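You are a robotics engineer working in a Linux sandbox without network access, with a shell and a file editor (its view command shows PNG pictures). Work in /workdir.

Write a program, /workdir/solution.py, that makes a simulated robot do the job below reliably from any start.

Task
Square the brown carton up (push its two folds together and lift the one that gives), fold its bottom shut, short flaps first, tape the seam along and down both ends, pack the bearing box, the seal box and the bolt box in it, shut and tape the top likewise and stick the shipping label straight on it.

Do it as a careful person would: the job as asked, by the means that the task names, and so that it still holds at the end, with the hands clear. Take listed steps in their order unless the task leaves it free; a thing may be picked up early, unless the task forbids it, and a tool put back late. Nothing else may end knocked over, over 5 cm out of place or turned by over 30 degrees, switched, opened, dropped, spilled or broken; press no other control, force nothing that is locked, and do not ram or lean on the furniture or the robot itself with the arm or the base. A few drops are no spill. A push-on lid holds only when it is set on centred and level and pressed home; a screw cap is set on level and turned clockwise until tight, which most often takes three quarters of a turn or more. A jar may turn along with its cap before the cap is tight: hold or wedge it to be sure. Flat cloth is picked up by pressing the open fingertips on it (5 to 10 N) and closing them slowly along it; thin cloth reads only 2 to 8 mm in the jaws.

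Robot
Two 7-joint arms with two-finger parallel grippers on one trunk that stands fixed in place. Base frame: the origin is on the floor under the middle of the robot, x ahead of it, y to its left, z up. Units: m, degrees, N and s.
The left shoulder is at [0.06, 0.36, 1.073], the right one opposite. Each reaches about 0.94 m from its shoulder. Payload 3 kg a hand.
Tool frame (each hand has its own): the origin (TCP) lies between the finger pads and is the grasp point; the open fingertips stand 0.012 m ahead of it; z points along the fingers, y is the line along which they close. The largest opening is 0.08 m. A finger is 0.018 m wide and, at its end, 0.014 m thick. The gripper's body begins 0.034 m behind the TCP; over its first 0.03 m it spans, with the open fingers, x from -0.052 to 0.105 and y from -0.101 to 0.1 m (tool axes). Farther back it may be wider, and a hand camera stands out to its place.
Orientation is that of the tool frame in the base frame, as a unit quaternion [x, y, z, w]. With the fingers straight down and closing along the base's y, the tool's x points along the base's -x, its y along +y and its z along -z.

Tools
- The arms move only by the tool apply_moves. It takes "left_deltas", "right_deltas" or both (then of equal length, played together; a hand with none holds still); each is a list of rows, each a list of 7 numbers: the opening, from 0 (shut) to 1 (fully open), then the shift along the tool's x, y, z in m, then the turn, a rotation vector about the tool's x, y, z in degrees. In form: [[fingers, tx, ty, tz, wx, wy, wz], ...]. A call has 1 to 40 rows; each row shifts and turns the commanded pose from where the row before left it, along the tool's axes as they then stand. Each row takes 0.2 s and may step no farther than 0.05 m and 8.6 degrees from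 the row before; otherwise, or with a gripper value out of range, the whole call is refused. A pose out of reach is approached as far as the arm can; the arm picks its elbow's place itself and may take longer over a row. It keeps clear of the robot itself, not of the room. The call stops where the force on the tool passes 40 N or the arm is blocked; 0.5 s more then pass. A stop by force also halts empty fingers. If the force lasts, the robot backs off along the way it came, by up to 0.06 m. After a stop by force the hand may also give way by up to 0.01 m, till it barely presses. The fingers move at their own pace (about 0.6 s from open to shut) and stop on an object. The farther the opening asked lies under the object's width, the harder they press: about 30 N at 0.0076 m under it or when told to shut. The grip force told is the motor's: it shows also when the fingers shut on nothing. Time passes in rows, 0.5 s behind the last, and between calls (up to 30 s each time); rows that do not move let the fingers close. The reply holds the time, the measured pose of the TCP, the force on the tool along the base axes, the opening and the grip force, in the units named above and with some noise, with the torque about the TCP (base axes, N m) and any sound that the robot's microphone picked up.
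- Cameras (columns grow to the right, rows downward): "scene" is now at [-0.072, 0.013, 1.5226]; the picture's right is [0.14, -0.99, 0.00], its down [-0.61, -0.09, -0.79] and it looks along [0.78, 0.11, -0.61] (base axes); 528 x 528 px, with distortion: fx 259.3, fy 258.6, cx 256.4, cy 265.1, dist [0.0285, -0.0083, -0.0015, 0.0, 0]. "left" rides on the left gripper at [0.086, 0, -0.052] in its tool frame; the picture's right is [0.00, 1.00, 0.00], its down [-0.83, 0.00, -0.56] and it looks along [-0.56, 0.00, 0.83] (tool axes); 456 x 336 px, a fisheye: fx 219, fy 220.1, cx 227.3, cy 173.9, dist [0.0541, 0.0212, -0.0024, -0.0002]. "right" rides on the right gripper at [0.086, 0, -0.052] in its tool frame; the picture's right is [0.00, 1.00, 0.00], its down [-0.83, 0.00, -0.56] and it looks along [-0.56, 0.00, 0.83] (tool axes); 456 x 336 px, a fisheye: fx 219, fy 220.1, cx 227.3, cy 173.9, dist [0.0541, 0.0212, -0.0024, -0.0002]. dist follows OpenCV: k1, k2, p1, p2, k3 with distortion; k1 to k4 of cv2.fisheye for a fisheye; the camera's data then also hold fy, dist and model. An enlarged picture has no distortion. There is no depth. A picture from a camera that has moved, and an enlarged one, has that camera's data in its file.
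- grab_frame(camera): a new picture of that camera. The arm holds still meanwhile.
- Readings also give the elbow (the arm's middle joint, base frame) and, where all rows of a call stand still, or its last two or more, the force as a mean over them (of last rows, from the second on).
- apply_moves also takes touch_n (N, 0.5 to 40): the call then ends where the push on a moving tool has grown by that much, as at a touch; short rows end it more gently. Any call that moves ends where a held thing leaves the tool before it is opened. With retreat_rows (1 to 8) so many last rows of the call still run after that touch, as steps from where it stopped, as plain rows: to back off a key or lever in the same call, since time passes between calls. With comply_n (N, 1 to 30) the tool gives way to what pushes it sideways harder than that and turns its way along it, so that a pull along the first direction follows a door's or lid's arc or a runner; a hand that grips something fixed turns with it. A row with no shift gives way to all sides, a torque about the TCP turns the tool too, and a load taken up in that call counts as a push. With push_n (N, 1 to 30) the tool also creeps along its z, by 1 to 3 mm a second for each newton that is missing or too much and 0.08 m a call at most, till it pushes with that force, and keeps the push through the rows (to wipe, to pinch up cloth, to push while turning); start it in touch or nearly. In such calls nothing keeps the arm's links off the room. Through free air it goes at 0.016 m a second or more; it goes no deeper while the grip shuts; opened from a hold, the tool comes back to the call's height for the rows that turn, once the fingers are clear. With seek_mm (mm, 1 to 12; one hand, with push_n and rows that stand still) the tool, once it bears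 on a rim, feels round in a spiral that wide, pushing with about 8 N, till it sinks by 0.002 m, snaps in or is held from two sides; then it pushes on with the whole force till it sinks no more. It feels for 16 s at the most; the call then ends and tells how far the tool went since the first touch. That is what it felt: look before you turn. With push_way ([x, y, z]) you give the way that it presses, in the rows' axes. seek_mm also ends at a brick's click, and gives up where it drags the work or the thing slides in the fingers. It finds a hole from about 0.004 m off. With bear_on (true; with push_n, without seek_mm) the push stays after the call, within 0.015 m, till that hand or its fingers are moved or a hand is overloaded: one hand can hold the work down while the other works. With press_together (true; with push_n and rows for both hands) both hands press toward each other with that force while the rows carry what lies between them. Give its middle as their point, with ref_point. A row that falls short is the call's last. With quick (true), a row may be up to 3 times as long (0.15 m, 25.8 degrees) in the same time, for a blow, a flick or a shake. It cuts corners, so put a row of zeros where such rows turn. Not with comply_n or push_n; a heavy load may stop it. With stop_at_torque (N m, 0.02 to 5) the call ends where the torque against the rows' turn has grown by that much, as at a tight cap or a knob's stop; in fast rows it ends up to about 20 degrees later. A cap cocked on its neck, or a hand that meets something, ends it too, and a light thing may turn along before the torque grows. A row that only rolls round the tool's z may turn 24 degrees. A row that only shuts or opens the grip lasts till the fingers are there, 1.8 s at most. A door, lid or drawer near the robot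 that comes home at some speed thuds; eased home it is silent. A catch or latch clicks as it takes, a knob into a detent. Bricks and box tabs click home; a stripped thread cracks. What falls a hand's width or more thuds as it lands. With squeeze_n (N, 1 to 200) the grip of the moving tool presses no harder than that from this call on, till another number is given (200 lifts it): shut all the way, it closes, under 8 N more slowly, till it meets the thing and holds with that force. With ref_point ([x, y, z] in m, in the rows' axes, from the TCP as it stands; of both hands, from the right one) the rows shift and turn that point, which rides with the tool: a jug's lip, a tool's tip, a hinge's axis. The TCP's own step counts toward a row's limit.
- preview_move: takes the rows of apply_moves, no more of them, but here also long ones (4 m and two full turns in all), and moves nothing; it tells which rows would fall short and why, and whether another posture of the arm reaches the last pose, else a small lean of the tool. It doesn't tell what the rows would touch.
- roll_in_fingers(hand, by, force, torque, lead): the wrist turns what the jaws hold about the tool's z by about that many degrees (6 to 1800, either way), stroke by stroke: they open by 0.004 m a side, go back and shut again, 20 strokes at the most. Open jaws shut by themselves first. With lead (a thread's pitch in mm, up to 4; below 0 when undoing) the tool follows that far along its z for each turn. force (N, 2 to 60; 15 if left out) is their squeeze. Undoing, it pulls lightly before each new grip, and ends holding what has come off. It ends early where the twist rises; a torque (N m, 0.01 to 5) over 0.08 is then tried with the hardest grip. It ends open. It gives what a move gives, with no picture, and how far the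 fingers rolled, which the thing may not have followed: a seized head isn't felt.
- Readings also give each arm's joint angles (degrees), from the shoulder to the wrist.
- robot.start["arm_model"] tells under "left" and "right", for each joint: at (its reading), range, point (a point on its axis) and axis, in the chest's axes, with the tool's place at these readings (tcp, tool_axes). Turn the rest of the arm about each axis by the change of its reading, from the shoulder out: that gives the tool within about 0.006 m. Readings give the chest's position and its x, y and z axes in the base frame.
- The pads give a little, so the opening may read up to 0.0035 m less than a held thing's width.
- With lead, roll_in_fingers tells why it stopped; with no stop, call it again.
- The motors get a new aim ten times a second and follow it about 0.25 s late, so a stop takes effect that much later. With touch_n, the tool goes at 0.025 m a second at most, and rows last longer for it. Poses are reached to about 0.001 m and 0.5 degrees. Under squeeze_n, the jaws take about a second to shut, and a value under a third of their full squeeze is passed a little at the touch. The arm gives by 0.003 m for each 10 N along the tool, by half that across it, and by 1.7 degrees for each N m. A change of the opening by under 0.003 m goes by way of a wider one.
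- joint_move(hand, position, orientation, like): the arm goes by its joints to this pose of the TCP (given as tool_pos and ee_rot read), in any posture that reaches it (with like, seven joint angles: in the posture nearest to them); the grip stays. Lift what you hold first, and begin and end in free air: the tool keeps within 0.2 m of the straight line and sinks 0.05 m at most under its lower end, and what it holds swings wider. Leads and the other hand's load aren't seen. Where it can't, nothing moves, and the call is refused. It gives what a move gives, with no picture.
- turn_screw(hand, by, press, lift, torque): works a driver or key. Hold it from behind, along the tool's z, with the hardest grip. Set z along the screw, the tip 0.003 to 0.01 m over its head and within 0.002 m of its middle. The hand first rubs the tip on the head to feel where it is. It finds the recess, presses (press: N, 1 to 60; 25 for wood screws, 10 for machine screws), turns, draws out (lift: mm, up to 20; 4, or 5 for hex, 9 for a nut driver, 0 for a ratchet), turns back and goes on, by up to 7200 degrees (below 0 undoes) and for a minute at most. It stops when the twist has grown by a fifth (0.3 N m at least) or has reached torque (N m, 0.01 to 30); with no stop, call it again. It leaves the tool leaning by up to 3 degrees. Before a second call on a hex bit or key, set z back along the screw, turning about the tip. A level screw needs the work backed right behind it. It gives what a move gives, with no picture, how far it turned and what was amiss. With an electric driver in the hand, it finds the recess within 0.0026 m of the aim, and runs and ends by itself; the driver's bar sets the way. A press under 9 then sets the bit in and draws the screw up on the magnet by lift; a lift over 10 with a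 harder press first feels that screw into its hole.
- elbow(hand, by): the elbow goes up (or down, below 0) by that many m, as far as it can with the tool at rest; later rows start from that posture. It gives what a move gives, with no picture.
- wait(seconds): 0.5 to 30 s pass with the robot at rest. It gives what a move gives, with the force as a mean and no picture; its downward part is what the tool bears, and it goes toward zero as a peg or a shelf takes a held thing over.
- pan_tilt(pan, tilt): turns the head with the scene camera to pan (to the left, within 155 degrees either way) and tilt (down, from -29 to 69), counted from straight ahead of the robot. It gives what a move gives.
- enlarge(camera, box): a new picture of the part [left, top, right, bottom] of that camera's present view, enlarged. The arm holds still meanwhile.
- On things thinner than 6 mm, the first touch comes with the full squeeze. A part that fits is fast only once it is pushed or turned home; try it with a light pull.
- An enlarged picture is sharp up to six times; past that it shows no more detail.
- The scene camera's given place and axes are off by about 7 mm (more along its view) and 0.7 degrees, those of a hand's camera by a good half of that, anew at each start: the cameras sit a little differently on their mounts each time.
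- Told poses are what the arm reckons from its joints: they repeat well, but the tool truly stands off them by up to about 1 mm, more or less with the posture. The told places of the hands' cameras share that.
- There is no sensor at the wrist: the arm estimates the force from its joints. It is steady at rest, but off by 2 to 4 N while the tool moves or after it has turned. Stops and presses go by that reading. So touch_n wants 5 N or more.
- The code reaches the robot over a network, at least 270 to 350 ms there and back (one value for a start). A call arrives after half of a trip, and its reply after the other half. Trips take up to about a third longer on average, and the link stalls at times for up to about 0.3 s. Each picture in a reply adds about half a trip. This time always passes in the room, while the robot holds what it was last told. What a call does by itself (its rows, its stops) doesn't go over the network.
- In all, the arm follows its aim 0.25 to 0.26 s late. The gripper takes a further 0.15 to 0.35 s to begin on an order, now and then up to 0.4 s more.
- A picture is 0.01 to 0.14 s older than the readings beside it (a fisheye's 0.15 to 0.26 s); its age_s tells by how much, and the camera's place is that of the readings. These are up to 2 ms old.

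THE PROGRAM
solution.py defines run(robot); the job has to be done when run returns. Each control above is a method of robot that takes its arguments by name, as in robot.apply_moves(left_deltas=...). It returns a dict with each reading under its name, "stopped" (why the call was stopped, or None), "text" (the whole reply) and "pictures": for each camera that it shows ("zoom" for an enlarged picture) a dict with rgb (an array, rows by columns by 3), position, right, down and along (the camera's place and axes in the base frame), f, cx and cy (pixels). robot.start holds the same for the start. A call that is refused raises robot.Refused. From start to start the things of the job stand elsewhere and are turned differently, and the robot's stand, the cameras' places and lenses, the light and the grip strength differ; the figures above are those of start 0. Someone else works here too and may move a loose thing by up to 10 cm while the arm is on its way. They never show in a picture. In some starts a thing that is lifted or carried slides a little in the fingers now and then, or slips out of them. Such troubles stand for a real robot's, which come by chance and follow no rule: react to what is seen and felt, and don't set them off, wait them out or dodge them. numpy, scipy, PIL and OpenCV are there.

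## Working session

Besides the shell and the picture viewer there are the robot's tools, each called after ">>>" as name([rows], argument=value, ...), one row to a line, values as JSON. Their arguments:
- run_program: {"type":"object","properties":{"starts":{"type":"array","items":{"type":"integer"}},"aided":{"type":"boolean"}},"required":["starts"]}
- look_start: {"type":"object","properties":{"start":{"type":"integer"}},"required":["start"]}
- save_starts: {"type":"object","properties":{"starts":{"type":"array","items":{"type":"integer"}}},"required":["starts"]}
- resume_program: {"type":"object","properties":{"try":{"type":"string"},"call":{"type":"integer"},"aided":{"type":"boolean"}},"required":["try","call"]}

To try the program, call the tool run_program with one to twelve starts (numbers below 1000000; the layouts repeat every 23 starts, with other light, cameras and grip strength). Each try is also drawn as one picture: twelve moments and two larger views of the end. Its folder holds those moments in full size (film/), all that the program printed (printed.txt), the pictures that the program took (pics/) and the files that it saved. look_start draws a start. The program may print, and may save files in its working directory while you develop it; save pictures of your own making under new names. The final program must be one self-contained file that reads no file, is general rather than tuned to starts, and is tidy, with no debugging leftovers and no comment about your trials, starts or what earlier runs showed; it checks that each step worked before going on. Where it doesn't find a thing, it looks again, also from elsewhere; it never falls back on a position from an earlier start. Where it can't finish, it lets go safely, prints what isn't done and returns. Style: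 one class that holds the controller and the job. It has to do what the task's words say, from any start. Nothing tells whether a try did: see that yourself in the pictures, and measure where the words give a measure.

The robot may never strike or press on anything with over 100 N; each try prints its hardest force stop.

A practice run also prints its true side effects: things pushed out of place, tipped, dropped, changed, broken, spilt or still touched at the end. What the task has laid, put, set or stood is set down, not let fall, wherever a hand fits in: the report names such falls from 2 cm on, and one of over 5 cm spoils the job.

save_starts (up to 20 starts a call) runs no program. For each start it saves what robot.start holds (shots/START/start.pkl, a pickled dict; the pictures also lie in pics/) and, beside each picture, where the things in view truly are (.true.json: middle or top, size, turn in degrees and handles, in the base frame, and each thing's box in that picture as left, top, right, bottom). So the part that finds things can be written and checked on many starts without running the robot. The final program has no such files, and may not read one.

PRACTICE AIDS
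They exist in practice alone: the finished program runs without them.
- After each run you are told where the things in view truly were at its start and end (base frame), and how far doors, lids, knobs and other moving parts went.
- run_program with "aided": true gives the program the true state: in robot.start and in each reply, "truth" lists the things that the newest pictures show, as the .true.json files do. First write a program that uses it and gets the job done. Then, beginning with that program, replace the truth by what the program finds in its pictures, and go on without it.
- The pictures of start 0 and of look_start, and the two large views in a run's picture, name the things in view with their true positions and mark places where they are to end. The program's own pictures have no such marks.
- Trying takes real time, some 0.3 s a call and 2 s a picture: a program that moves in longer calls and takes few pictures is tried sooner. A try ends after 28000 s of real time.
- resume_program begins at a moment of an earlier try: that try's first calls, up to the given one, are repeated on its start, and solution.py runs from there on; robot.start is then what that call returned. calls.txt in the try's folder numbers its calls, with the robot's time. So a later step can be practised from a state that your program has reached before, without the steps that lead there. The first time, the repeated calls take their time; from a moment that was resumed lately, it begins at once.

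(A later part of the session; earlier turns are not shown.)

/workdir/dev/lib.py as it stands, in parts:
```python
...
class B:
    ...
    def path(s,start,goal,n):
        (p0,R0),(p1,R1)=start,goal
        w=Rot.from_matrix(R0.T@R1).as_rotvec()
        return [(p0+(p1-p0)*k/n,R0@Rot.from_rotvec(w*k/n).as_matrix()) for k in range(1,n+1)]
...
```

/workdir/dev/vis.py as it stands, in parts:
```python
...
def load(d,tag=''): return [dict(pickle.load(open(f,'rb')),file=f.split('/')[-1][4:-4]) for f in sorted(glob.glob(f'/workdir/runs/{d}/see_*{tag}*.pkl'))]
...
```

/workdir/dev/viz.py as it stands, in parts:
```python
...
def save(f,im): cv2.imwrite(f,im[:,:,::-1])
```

View /workdir/runs/070_start101/film.png

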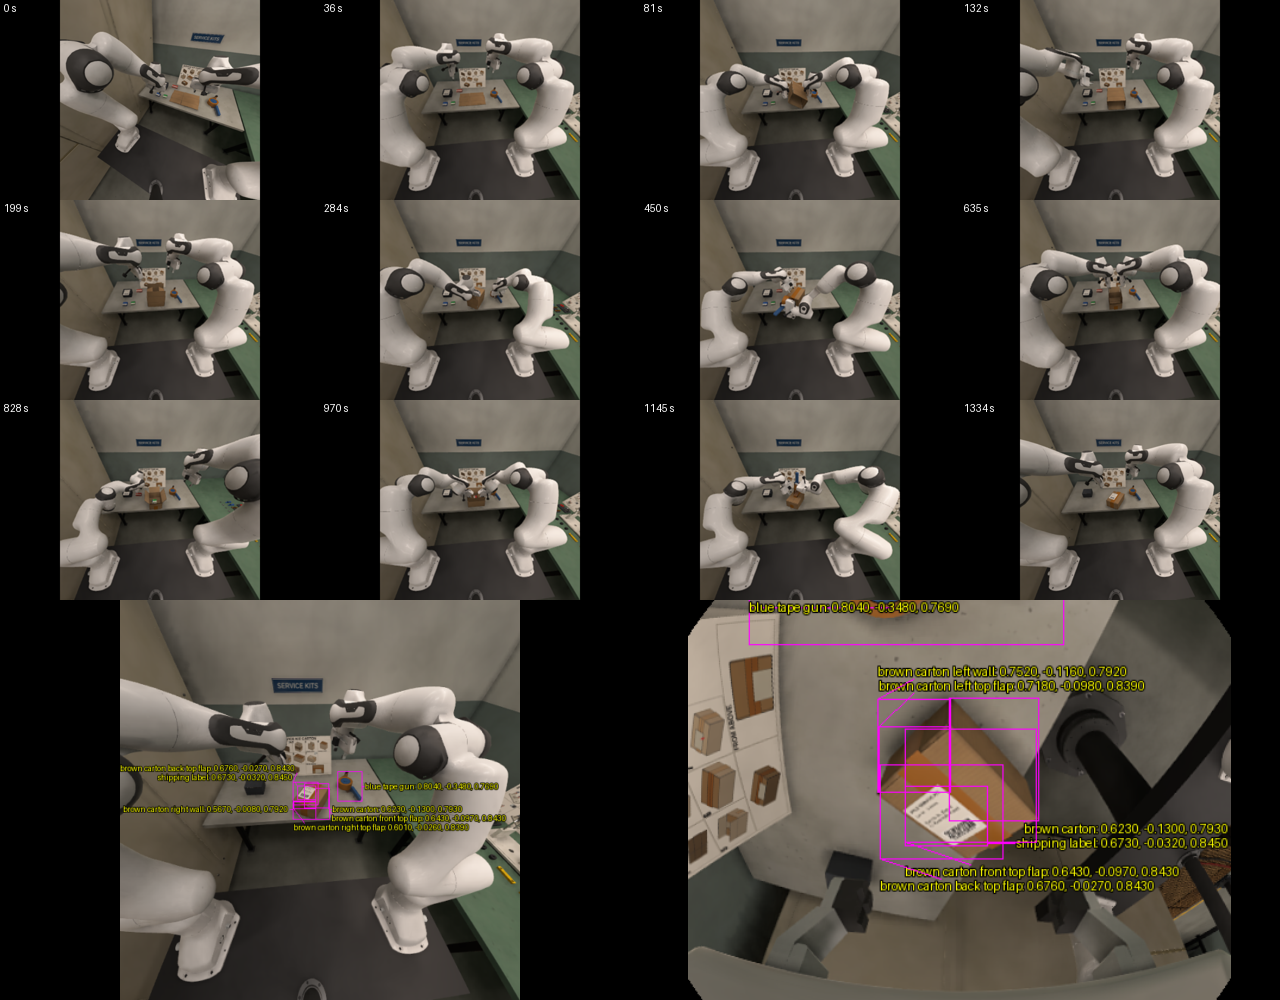

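```bash
cd /workdir
cp solution.py /tmp/bak/solution_070.py; ls runs/070_start101 runs/070_start101/film; ls runs/070_start101/pics | wc -l; cat runs/070_start101/printed.txt; head -5 runs/070_start101/calls.txt; cat src/g_tape.py
```

```text
runs/070_start101:
calls.txt
film
film.png
pics
printed.txt
solution.py

runs/070_start101/film:
00_0s.png
01_36s.png
02_81s.png
03_132s.png
04_199s.png
05_284s.png
06_450s.png
07_635s.png
08_828s.png
09_970s.png
10_1145s.png
11_1334s.png
244
Setback in taking the tape gun: the tape gun does not sit in the hand
Setback in packing the bolt box: stopped in row 8 (left hand): the held thing left the tool; the commanded pose is now the measured one
Setback in packing the bolt box: stopped in row 10 (left hand): the held thing left the tool; the commanded pose is now the measured one
The carton is packed, taped and labelled.
1 1.6 s pan_tilt
2 2.6 s apply_moves
3 6.7 s joint_move
4 8.2 s apply_moves
5 10.3 s joint_move

    # ------------------------------------------------------------------------ tape

    def holding_gun(self, point, gun_axes):
        """The pose that has the held gun's grasp point and axes so."""
        hold_point, hold_axes = self.gun_hold
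        axes = gun_axes @ hold_axes.T
        return point - axes @ hold_point, axes

    def gun_at(self, along, rise, lean):
        """The pose that has the gun's roller over the seam, `along` from its middle, `rise` over the rim."""
        top, across, seam = self.carton_axes()
        nose = rotation(across, lean) @ -Z
        axes = np.column_stack([nose, np.cross(nose, across), -across])
        return self.holding_gun(top + seam * along + Z * rise - axes @ ROLLER, axes)

    def gun_carried(self, azimuth, pitch=0):
        """The pose that has the gun over the free bench, with its nose clear of the carton and just off the bench."""
        point = GUN_SPOT - Y * 0.05 * max(0, sin(azimuth)) + Z * (HANDLE_HEIGHT + GUN_LIFT + ROLLER[0] * sin(pitch))
        return self.holding_gun(point, rotation(Z, azimuth) @ rotation(Y, pitch))

    def gun_way_up(self, bearing):
        """From lying at a bearing to upright beside the carton."""
        way = [*map(self.gun_carried, np.linspace(bearing, self.bearing - 135, 3)),
               *[self.gun_carried(self.bearing - turn, pitch) for turn, pitch in ((150, 25), (165, 55), (180, 90))]]
        return [*way, (WORK_SPOT + vec(0.08, -0.18, 1.08), way[-1][1])]

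    def has_room(self, pose, opening):
        """Whether the hand can come down to a pose without touching the carton."""
        return clearance(hand_blocks(pose, opening), self.carton_shape(), 0.1) > 0.005

    def grip_gun(self, way, posture, gun, squeeze=200):
        """Come down from the first pose of a way and grip the lying gun's handle at the second."""
        self.swing_to("right", way[0], posture)
        self.move(right=shifted(way[1], Z * 0.08), jaws=0.8)
        self.confirm("tape gun", "right", gun_shape(*gun))
        self.move(right=way[1], step=0.015)
        if not 0.018 < self.grip("right", 0.0, squeeze) < 0.028:
            raise RuntimeError("the tape gun's handle is not in the hand")

    def pick_gun_up(self):
        """Pick the tape gun up and give its bearing, or else bring it to a place and a side where that can be done."""
        x, y, bearing, overturned = self.find_gun()
        gun = lying_gun(x, y, bearing, overturned)
        if overturned:
            self.turn_gun_over(gun, bearing)
            return None
        self.gun_hold = (np.zeros(3), GUN_IN_TOOL)
        grasp = self.holding_gun(*gun)
        way = [shifted(grasp, Z * 0.22), grasp, shifted(grasp, Z * GUN_LIFT), *self.gun_way_up(bearing),
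               self.gun_at(-0.135, -0.045, FIRST_WALL_LEAN), self.gun_at(-0.098, 0.012, -10), self.gun_at(0, 0.012, 0),
               self.gun_at(0.1, 0.012, -30), self.gun_at(0.12, -0.005, LAST_WALL_LEAN),
               self.gun_at(0.115, -0.045, LAST_WALL_LEAN)]
        posture, margin = self.plan("right", way, least_bend=15)
        if margin < 3 or not self.has_room(grasp, SPAN):
            self.drag_gun(gun[0])
            return None
        self.grip_gun(way, posture, gun)
        self.gun_rest = self.gun_rest or (x, y, bearing)
        self.carried = ("right", self.put_gun_back)
        self.move(right=way[2], step=0.004)
        return bearing

    def take_gun(self):
        """Raise the tape gun beside the carton; allow for it if it has slid a little in the fingers on the way."""
        bearing = self.pick_gun_up()
        if self.carried:
            self.move(right=self.gun_way_up(bearing), step=0.025)
            point, axes = self.gun_in_hand()
            slide = np.linalg.norm(point + (axes - GUN_IN_TOOL) @ ROLLER)
            if slide > 0.008:
                self.gun_hold = (point, axes)
            if slide > 0.016:
                raise RuntimeError("the tape gun has slid in the fingers")

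    def drag_gun(self, point):
        """Drag the lying gun by a point of its handle toward the free bench, where the hand can come over it."""
        drag, options = unit(at_height(GUN_SPOT - point, 0)) * 0.06, []
        for azimuth, lean in itertools.product(range(-180, -29, 30), (25, 45)):
            press = fingertips(point + Z * HANDLE_SIZE[2] / 2, leaning(heading(azimuth), lean), HALF_FINGER)
            way = [shifted(press, drag * share + Z * lift)
                   for share, lift in ((0, 0.2), (0, 0.01), (0, -0.003), (1, -0.003), (1, 0.02))]
            if self.has_room(press, 0):
                options.append((*self.plan("right", way, self.carton_shape()), way))
        if not options:
            raise RuntimeError("there is no way to reach the tape gun")
        posture, _, way = max(options, key=lambda option: option[1])
        self.swing_to("right", way[0], posture)
        self.move(right=way[1], jaws=0.0)
        self.move(right=way[2:], step=0.005)
        self.park("right")

    def turn_gun_over(self, gun, bearing):
        """Lift the gun by its butt, letting it swing down in a light grip, and lay it down on its other side."""
        def butt_at(elevation):
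            nose = at_height(GUN_SPOT + X * 0.145, TABLE)
            return nose + (Z * sin(elevation) - X * 1.06 * cos(elevation)) * BUTT_TO_NOSE

        point, axes = gun
        butt, options = point + axes @ BUTT, []
        places = np.linspace(at_height(butt, HANGING), at_height(butt_at(75), HANGING), 4)
        for first, last, lean in ((bearing, -180, 20), (bearing - 180, 0, -20)):
            grasp = (butt, leaning(heading(first)))
            turns = np.linspace((wrap(first + 135) - 135, -lean), (last, lean), 4)
            way = [shifted(grasp, Z * 0.22), grasp,
                   *[(place, leaning(heading(azimuth), tilt)) for place, (azimuth, tilt) in zip(places, turns)],
                   *[(butt_at(elevation), leaning(heading(last), lean * elevation / 68))
                     for elevation in (68, 55, 40, 25, 6)]]
            if self.has_room(grasp, SPAN):
                options.append((*self.plan("right", way, least_bend=-10), way))
        posture, margin, way = max(options, key=lambda option: option[1], default=(None, 0, None))
        if margin < 3:
            self.drag_gun(point + axes @ HANDLE)
            return
        self.grip_gun(way, posture, gun, LIGHT_GRIP)
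        self.move(right=way[2], step=0.015)
        self.grip("right", 0.0)
        self.move(right=way[3:7], step=0.02)
        self.grip("right", 0.0, LIGHT_GRIP)
        self.move(right=way[7:], step=0.012)
        self.grip("right", 0.7)
        self.move(right=shifted(way[-1], Z * 0.1))

    def lay_gun_down(self, way):
        rest = self.holding_gun(*lying_gun(*self.gun_rest))
        self.move(right=[*way, shifted(rest, Z * GUN_LIFT)])
        self.move(right=shifted(rest, Z * 0.002), step=0.005)
        self.grip("right", 0.7)
        self.carried = self.gun_rest = None
        self.move(right=shifted(rest, Z * 0.1))

    def put_gun_back(self):
        """Take the gun over the carton, down to the free bench and low across it to where it lay."""
        _, *way = self.gun_way_up(self.gun_rest[2])[::-1]
        self.lay_gun_down([shifted(self.aim["right"], Z * 0.075), lifted(way[0], self.rim + 0.225), *way[1:]])

    def fetch_gun_back(self):
        """Take a gun that has slipped from the hand back to where it lay."""
        self.park()
        bearing = self.pick_gun_up()
        if self.carried:
            self.lay_gun_down(map(self.gun_carried, np.linspace(bearing, self.gun_rest[2], 3)))

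    def roll_tape(self, *stations):
        """Lead the gun slowly through stations (along, rise, lean), and give the sounds that it makes."""
        self.heard = []
        self.move(right=[self.gun_at(*station) for station in stations], step=0.002, turn=2)
        return self.heard

    def round_corner(self, *stations):
        """Lead the gun through stations off the carton, as its roller would catch on the flaps' edges."""
        self.move(right=[self.gun_at(*station) for station in stations], step=0.005, turn=4)

    def press_tape_on(self, station, inward):
        """Press the roller on bit by bit until the tape takes or it bears firmly; gives the shift that keeps it so."""
        _, _, along = self.carton_axes()
        for depth in np.arange(-0.0095, 0.0135, 0.0015):
            sounds = self.roll_tape(vec(*station) + vec(*inward, 0) * depth)
            give = -self.give("right") @ (along * inward[0] + Z * inward[1])
            if "rip" in sounds or give > 0.003:
                return vec(*inward, 0) * (depth + min(0.002, 0.004 - give))
        raise RuntimeError("the tape does not take")

    def tape_seam(self):
        """Shut the long flaps, hold them, and lay one strip up one end, along the seam and down the other."""
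        self.fold_long_flaps()
        both, self.folds = self.aim["left"], np.full(4, 90.0)
        self.find_carton(["right"])
        self.persist("taking the tape gun", lambda: self.carried, self.take_gun, ["right"])
        self.move(left=both)
        top, across, along = self.carton_axes()
        wall, lid = LENGTH / 2 + BOARD + ROLLER_RADIUS, BOARD + ROLLER_RADIUS
        lean = FIRST_WALL_LEAN
        self.move(right=[self.gun_at(-wall - 0.025, 0.03, 25), self.gun_at(-wall - 0.017, -0.042, lean)])
        shift = self.press_tape_on((-wall, -0.042, lean), (1, 0))
        if "rip" not in self.roll_tape(shift + (-wall, -0.042, lean), shift + (-wall, -0.004, lean)):
            raise RuntimeError("the tape does not unroll")
        self.round_corner(shift + (-wall - 0.011, -0.002, lean), (-wall - 0.006, lid + 0.004, 20),
                          (-0.108, lid + 0.011, 0), (-0.098, lid + 0.011, -10))
        if (excess := self.state["right_elbow"][2] - TAPING_ELBOW) > 0.01:
            self.call("elbow", hand="right", by=-excess)
        shift = self.press_tape_on((-0.098, lid, -10), (0, -1))
        self.roll_tape(shift + (-0.098, lid, -10), shift + (-0.05, lid, -10), shift + (0, lid, 0))
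        far = fingertips(top + across * 0.062 + Z * (BOARD - 0.009), leaning(across, 35), HALF_FINGER)
        self.move(left=[shifted(both, Z * 0.025 + along * 0.02), shifted(both, Z * 0.05 + along * 0.03 + across * 0.12),
                        shifted(far, across * 0.13 + Z * 0.1), shifted(far, across * 0.02 + Z * 0.03)])
        self.move(left=far, step=0.008, jaws=1.0)
        self.roll_tape(shift + (0.02, lid, -15), shift + (0.098, lid, -30))
        lean = LAST_WALL_LEAN
        self.round_corner(shift + (0.104, lid + 0.011, -35), (wall + 0.009, lid + 0.002, -55),
                          (wall + 0.011, -0.003, lean))
        shift = self.press_tape_on((wall, -0.003, lean), (-1, 0))
        self.roll_tape(shift + (wall, -0.003, lean), shift + (wall, -0.038, lean))
        for lean in range(-52, -20, 3):
            if "snap" in self.roll_tape(shift + (wall, -0.032, lean)) or np.linalg.norm(self.give("right")) > 0.01:
                break
        self.move(right=self.gun_at(wall + 0.04, -0.032, -40), step=0.02)
        self.move(left=shifted(far, across * 0.04 + Z * 0.06))
        self.put_gun_back()
        self.folds = np.full(4, 90.0)
```

```bash
cd /workdir && ls runs/070_start101/pics | grep png | tr '\n' ' '; echo; cat runs/070_start101/pics/$(ls runs/070_start101/pics | grep json | tail -1); echo; grep -c . runs/070_start101/calls.txt; cat src/h_pack.py src/i_label.py
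```

```text
000_left.png 000_right.png 000_scene.png 007_scene.png 008_left.png 009_right.png 010_zoom.png 013_left.png 014_right.png 016_left.png 017_right.png 020_left.png 021_right.png 026_left.png 027_right.png 032_zoom.png 044_left.png 045_right.png 050_zoom.png 067_left.png 068_right.png 071_zoom.png 079_left.png 080_right.png 085_zoom.png 098_left.png 099_right.png 103_zoom.png 115_left.png 116_right.png 118_zoom.png 127_left.png 128_right.png 133_zoom.png 150_right.png 152_right.png 155_right.png 161_zoom.png 174_right.png 177_right.png 183_zoom.png 250_left.png 251_right.png 253_right.png 256_left.png 257_right.png 262_zoom.png 282_left.png 283_right.png 285_zoom.png 294_left.png 295_right.png 299_zoom.png 308_left.png 309_right.png 311_zoom.png 319_left.png 320_right.png 325_zoom.png 333_left.png 334_right.png 337_left.png 338_left.png 339_left.png 340_left.png 343_left.png 349_zoom.png 358_left.png 359_right.png 363_left.png 364_left.png 365_left.png 368_left.png 373_zoom.png 383_left.png 384_right.png 387_left.png 388_left.png 391_left.png 397_left.png 398_left.png 402_left.png 414_left.png 415_right.png 418_left.png 419_left.png 422_left.png 435_left.png 436_right.png 439_left.png 440_left.png 443_left.png 449_zoom.png 458_left.png 459_right.png 463_zoom.png 470_left.png 471_right.png 474_zoom.png 482_left.png 483_right.png 487_zoom.png 497_left.png 498_right.png 500_zoom.png 508_left.png 509_right.png 513_zoom.png 530_right.png 532_right.png 535_right.png 541_zoom.png 606_left.png 607_right.png 609_right.png 612_left.png 613_right.png 616_left.png 619_left.png 628_right.png 645_left.png 646_right.png 
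{"position": [0.7425, -0.3095, 1.1325], "right": [-0.9509, -0.3097, 0.001], "down": [-0.2286, 0.7042, 0.6722], "along": [-0.2088, 0.6389, -0.7404], "f": 219.0, "cx": 227.3, "cy": 173.9, "fy": 220.1, "dist": [0.0541, 0.0212, -0.0024, -0.0002], "model": "fisheye", "age_s": 0.242}
590

    # ------------------------------------------------------------------------ packing

    def obstacles(self, but=None):
        """The feeder with its label, the loose boxes and the carton, as solids."""
        centre, bearing = self.label
        return [*feeder_shape(*centre[:2], bearing), *label_shape(*centre[:2], bearing), *self.carton_shape(),
                *[block(*box) for name, box in self.boxes.items() if name != but]]

    def placings(self, name):
        """Poses that put a box on the pile, tilted so that the hand fits between the spread flaps."""
        length, width, height = BOXES[name]
        top, across, _ = self.carton_axes()
        pile_height = sum(size[2] for other, size in BOXES.items() if other not in self.boxes)
        pile = at_height(top + across * PILE_OFFSET, TABLE + BOARD + pile_height)
        for tilt, offset in itertools.product((26, 16, 8), (0.12, 0, -0.12, -0.24)):
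            grip = vec(offset * length, 0, min(height + 0.001, 0.028))
            place = (pile + rotation(Z, self.bearing) @ grip, leaning(across, -tilt))
            room = clearance(hand_blocks(place, width), self.carton_shape()[:6], 0.05)
            if room > -0.003:
                yield room, grip, tilt, place

    def packing_way(self, name, centre, placings, spare=0.0):
        """For a box at `centre`, the best posture, grasp, way and placing pose that the arm can follow, if any."""
        _, bearing, (length, width, height) = self.boxes[name]
        obstacles, options = self.obstacles(but=name), []
        if clearance([block(centre, bearing, (length, width, height))], obstacles, 0.15) < spare - 0.003:
            return None
        turns = range(0, 360, 90 if length == width else 180)
        for (inside, grip, tilt, place), turn in itertools.product(placings, turns):
            azimuth = (bearing + turn + 60) % 360 - 60
            grasp = (at_height(centre, TABLE) + rotation(Z, azimuth) @ grip, leaning(heading(azimuth), -tilt))
            if self.stretch("left", grasp) < FULL_STRETCH - 2 * spare:
                room = clearance(hand_blocks(grasp, width + 0.02), obstacles, 0.12)
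                if room > 0.004 + spare + 0.002 * self.leeway:
                    merit = min(room, inside, 0.012) - abs(grip[0]) * 0.3 - abs(azimuth - 90) * 2e-5
                    options.append((merit, self.carrying_way(grasp, place, azimuth, tilt)))
        for _, (grasp, *carry, place) in sorted(options, key=lambda option: -option[0])[:3 if spare else 8]:
            posture, margin = self.plan("left", [carry[0], grasp, *carry, place], obstacles)
            if margin > 5 + 1000 * spare:
                return posture, grasp, carry, place
        return None

    def carrying_way(self, grasp, place, azimuth, tilt):
        """From a grasp over the flaps to the placing pose, turning the way that the wrist can."""
        start, goal = (at_height(pose[0], self.rim + 0.135) for pose in (grasp, place))
        over = [(start + (goal - start) * k, leaning(heading(azimuth + (self.bearing - azimuth) * k), -tilt))
                for k in np.linspace(0, 1, 5)]
        return [grasp, *over, place]

    def drag_route(self, name, placings):
        """The posture and the poses for the first leg of the shortest drag that takes a box to where it can be gripped.

        The search goes over a grid of places and a few stances of the hand; each change of stance begins a leg.
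        """
        def place(cell):
            return centre + vec(*cell, 0) * 0.015

        @lru_cache(None)
        def pressing(cell, stance):
            (azimuth, sign), point = stance, at_height(place(cell), TABLE + size[2])
            free = clearance([block(point, bearing, size)], obstacles) > 0.006
            if cell != (0, 0) and not (free and point[0] > NEAREST_PLACE and 0 < point[1] < LEFT_LIMIT - 0.05):
                return None
            poses = (fingertips(point, leaning(heading(azimuth), sign * lean), sign * HALF_FINGER)
                     for lean in range(1, 60 if sign < 0 else 30, 2))
            near = (pose for pose in poses if self.stretch("left", pose) < FULL_STRETCH - 0.001)
            return next((pose for pose in itertools.islice(near, 0, 18, 3)
                         if clearance(hand_blocks(pose, 0.02), obstacles, 0.12) > 0), None)

        def onward(cell, stance):
            steps = [(math.hypot(x, y), ((cell[0] + x, cell[1] + y), stance))
                     for x, y in itertools.product((-1, 0, 1), repeat=2)] if stance else []
            turns = [(12 + abs(other[0]) / 20, (cell, other)) for other in DRAGGING_STANCES]
            return [(cost, stop) for cost, stop in steps + turns if stop not in cramped and pressing(*stop)]

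        @lru_cache(None)
        def grippable(cell):
            return cell != (0, 0) and self.packing_way(name, place(cell), placings, spare=0.004)

        (centre, bearing, size), obstacles, cramped = self.boxes[name], self.obstacles(but=name), set()
        while route := shortest_route(((0, 0), None), onward, lambda cell, _: grippable(cell)):
            tight = {stop for stop in route if self.plan("left", [pressing(*stop)], obstacles)[1] < 2}
            if not tight:
                leg = [pressing(*stop) for stop in itertools.takewhile(lambda stop: stop[1] == route[0][1], route)]
                return self.plan("left", [lifted(leg[0], HOVER), *leg, lifted(leg[-1], HOVER)], obstacles)[0], leg
            cramped |= tight
        return None

    def drag_box(self, name, posture, way):
        self.swing_to("left", lifted(way[0], HOVER), posture)
        self.move(left=shifted(way[0], Z * 0.06), jaws=0.25)
        self.confirm(name, "left", [block(*self.boxes[name])])
        self.move(left=shifted(way[0], Z * 0.012))
        self.move(left=[shifted(pose, -Z * 0.002) for pose in way], step=0.005)
        self.move(left=shifted(way[-1], Z * 0.01), step=0.004)
        self.move(left=lifted(way[-1], HOVER))

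    def pack_box(self, name):
        """Put a box on the pile in the middle of the carton.

        A box that cannot be gripped where it is gets dragged, or pushed out from under a flap by the carton itself.
        """
        def put_back():
            self.move(left=[lifted(self.aim["left"], carry[0][0][2]), *carry[2::-1], shifted(grasp, Z * 0.02)])
            self.move(left=grasp, step=0.005)

        for _ in range(5):
            if "right" in self.parked:
                self.turn_to(90, PACKING_SPOT)
                self.stand_aside()
            self.find_boxes(list(BOXES)[list(BOXES).index(name):])
            placings = list(self.placings(name))
            if way := self.packing_way(name, self.boxes[name][0], placings):
                break
            if route := self.drag_route(name, placings):
                self.drag_box(name, *route)
            else:
                self.turn_to(90, PACKING_SPOT + Y * 0.07)
        else:
            raise RuntimeError(f"the {name} cannot be gripped")
        posture, grasp, carry, place = way
        _, width, height = BOXES[name]
        self.swing_to("left", carry[0], posture)
        self.move(left=shifted(grasp, Z * 0.07), jaws=min(1.0, (width + 0.02) / SPAN))
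        self.confirm(name, "left", [block(*self.boxes[name])])
        self.move(left=grasp, step=0.005, touch_n=12)
        if self.measured("left")[0][2] > grasp[0][2] + 0.005:
            raise RuntimeError(f"something is in the way of the {name}")
        if not height - 0.005 < self.grip("left", 0.0) < width + 0.005:
            raise RuntimeError(f"the {name} is not in the hand")
        self.carried = ("left", put_back)
        self.move(left=shifted(grasp, Z * 0.02), step=0.01)
        self.move(left=carry)
        self.confirm("carton", "scene", self.carton_shape())
        self.move(left=shifted(place, Z * 0.04), step=0.015)
        self.move(left=lifted(place, grasp[0][2] + BOARD - 0.004), step=0.003, touch_n=8)
        self.grip("left", (self.opening("left") + 0.013) / SPAN)
        self.carried = None
        self.move(left=carry[-1], step=0.02)

    # ------------------------------------------------------------------------ label

    def label_at(self, far_end, bearing, slope, bend=45):
        """The pose that holds the label by its first strip, bent up by `bend`, the others rising at `slope`."""
        ahead = heading(bearing)
        fold = far_end + (Z * sin(slope) - ahead * cos(slope)) * 2 * STRIP
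        pinch = fold + (Z * sin(bend) - ahead * cos(bend)) * (STRIP - PINCH_DEPTH)
        label_axes = rotation(Z, bearing) @ rotation(Y, 45)
        hold_point, hold_axes = self.label_hold
        axes = label_axes @ hold_axes.T
        return pinch - axes @ hold_point, axes

    def label_spot(self):
        """Where the label's far end belongs on the carton, and the label's bearing there."""
        top, across, along = self.carton_axes()
        return top + across * LABEL_OFFSET - along * LABEL_LENGTH / 2 + Z * BOARD, self.bearing - 90

    def take_label(self):
        """Lift the label's overhanging end on one finger, pinch it and peel the label off its feeder."""
        self.find_boxes([])
        centre, bearing = self.label
        end, (goal, goal_bearing) = centre + heading(bearing) * LABEL_LENGTH / 2, self.label_spot()
        options = []
        for side in (Y, -Y):
            self.label_hold = (Z * TIP, leaning(side, 0, -X).T)
            before = shifted(self.label_at(end, bearing, 0, 0), -heading(bearing) * 0.04)
            way = [shifted(before, Z * 0.15), before, self.label_at(end, bearing, 0, 0),
                   self.label_at(end, bearing, 45), self.label_at(at_height(end, self.rim + 0.06), bearing, 45),
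                   self.label_at(goal + Z * 0.05, goal_bearing, 50), self.label_at(goal, goal_bearing, 0)]
            options.append((*self.plan("left", way, self.obstacles()), self.label_hold, way))
        posture, _, self.label_hold, way = max(options, key=lambda option: option[1])
        self.swing_to("left", way[0], posture)
        self.move(left=shifted(way[1], Z * 0.08), jaws=0.3)
        self.confirm("label", "left", label_shape(*centre[:2], bearing))
        self.move(left=way[1:3], step=0.012)
        self.move(left=[self.label_at(end, bearing, 0, bend) for bend in (15, 30, 45)], step=0.003)
        self.grip("left", 0.0)
        self.move(left=[self.label_at(end, bearing, slope) for slope in range(5, 46, 5)], step=0.004)
        self.move(left=way[4:6], step=0.015, turn=4)

    def stick_label(self):
        """Lay the label down from its far end, let go of it while the other hand holds it, and press it on."""
        def pressing(distance, height):
            return fingertips(goal - heading(bearing) * distance + Z * height, leaning(heading(bearing - 10), 27),
                              HALF_FINGER)

        self.turn_to(TAPING_BEARING, slack=3)
        self.stand_aside()
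        self.take_label()
        top, across, along = self.carton_axes()
        goal, bearing = self.label_spot()
        self.move(left=self.label_at(goal - across * LABEL_OFFSET + Z * 0.02, bearing, 52), step=0.01)
        self.move(right=(top - along * 0.14 + Z * 0.14, leaning(-along, 5)))
        with contextlib.suppress(RuntimeError):
            self.label_hold = self.label_in_hand()
        self.move(left=self.label_at(goal + Z * 0.008, bearing, 52), step=0.01)
        self.move(left=[self.label_at(goal, bearing, slope) for slope in np.linspace(52, 0, 14)], step=0.003)
        self.move(right=[shifted(pressing(-0.02, 0.12), -Y * 0.05), pressing(0.0, 0.04)], jaws=0.3)
        self.move(right=[pressing(0.025, 0.008), pressing(0.025, -0.004)], step=0.004)
        held = self.aim["left"]
        self.grip("left", 0.08)
        self.move(left=shifted(held, -held[1][:, 2] * 0.025), step=0.003)
        self.move(left=shifted(held, Z * 0.15 - heading(bearing) * 0.1))
        self.park("left")
        for strips in (1.5, 2.3, 2.8):
            self.move(right=[shifted(self.aim["right"], Z * 0.012), pressing(strips * STRIP, 0.008),
                             pressing(strips * STRIP, -0.004)], step=0.003)
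        self.move(right=shifted(self.aim["right"], Z * 0.02), step=0.005)
```

```bash
cd /workdir && cat > dev/check.py <<'E'
import sys,glob,json,os,numpy as np,cv2
from PIL import Image, ImageDraw
def rect(f,target,size=200,span=0.34):
    c=json.load(open(f[:-4]+'.json')); im=np.array(Image.open(f).convert('RGB'))
    p=np.array(c['position']); R=np.array([c['right'],c['down'],c['along']])
    a=np.array(target)-p; d=np.linalg.norm(a); a/=d
    r=np.cross(a,[0,0,1.]); r/=np.linalg.norm(r); dn=np.cross(a,r)
    u=np.linspace(-.5,.5,size)*span/d
    rays=(a+u[None,:,None]*r+u[:,None,None]*dn)@R.T
    rho=np.hypot(rays[...,0],rays[...,1]); th=np.arctan2(rho,rays[...,2]); k=c['dist']
    td=th*(1+k[0]*th**2+k[1]*th**4+k[2]*th**6+k[3]*th**8)
    x=c['cx']+c['f']*td*rays[...,0]/rho; y=c['cy']+c['fy']*td*rays[...,1]/rho
    o=cv2.remap(im,x.astype('f4'),y.astype('f4'),cv2.INTER_CUBIC).astype('f4')
    return np.uint8(np.clip(o*min(2.2,215/np.percentile(o,97)),0,255))
def row(d,size):
    fs=sorted(glob.glob(d+'/pics/*.png')); n=[(int(os.path.basename(f)[:3]),os.path.basename(f)[4:-4]) for f in fs]
    tri=[i for i in range(len(n)-3) if [k for _,k in n[i:i+4]]==['left','right','right','left'] and n[i+2][0]-n[i][0]==3]
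    packs=[i for i in range(1,len(n)-2) if [k for _,k in n[i-1:i+3]]==['left','zoom','left','right'] and n[i-2][1]=='left']
    b=[i for i in tri if i<packs[0]][-1]; t=tri[-1]; p=packs[-1]+1
    last=[i for i in range(len(n)-1) if [k for _,k in n[i:i+2]]==['left','right']][-1]
    up,dn=(.66,-.06,.82),(.66,-.06,.89)
    tiles=[rect(fs[b],dn,size,.28),rect(fs[b+2],dn,size,.28),rect(fs[p+1],(.648,-.052,.8),size,.26),rect(fs[t],up,size,.28),rect(fs[t+2],up,size,.28),rect(fs[last],up,size,.28)]
    im=Image.fromarray(np.hstack(tiles)); ImageDraw.Draw(im).text((3,3),d.split('start')[-1],fill=(255,255,0)); return np.array(im)
ds=[glob.glob(f'runs/{sys.argv[1]}_start{s}')[0] for s in sys.argv[2:]]
Image.fromarray(np.vstack([row(d,250) for d in ds])).save('/tmp/m.png')
E
python3 dev/check.py 070 92 93 94 95 97 98 && cp /tmp/m.png /tmp/m1.png && python3 dev/check.py 070 96 99 100 101 102 103 && cp /tmp/m.png /tmp/m2.png
```

```text
(no output)
```

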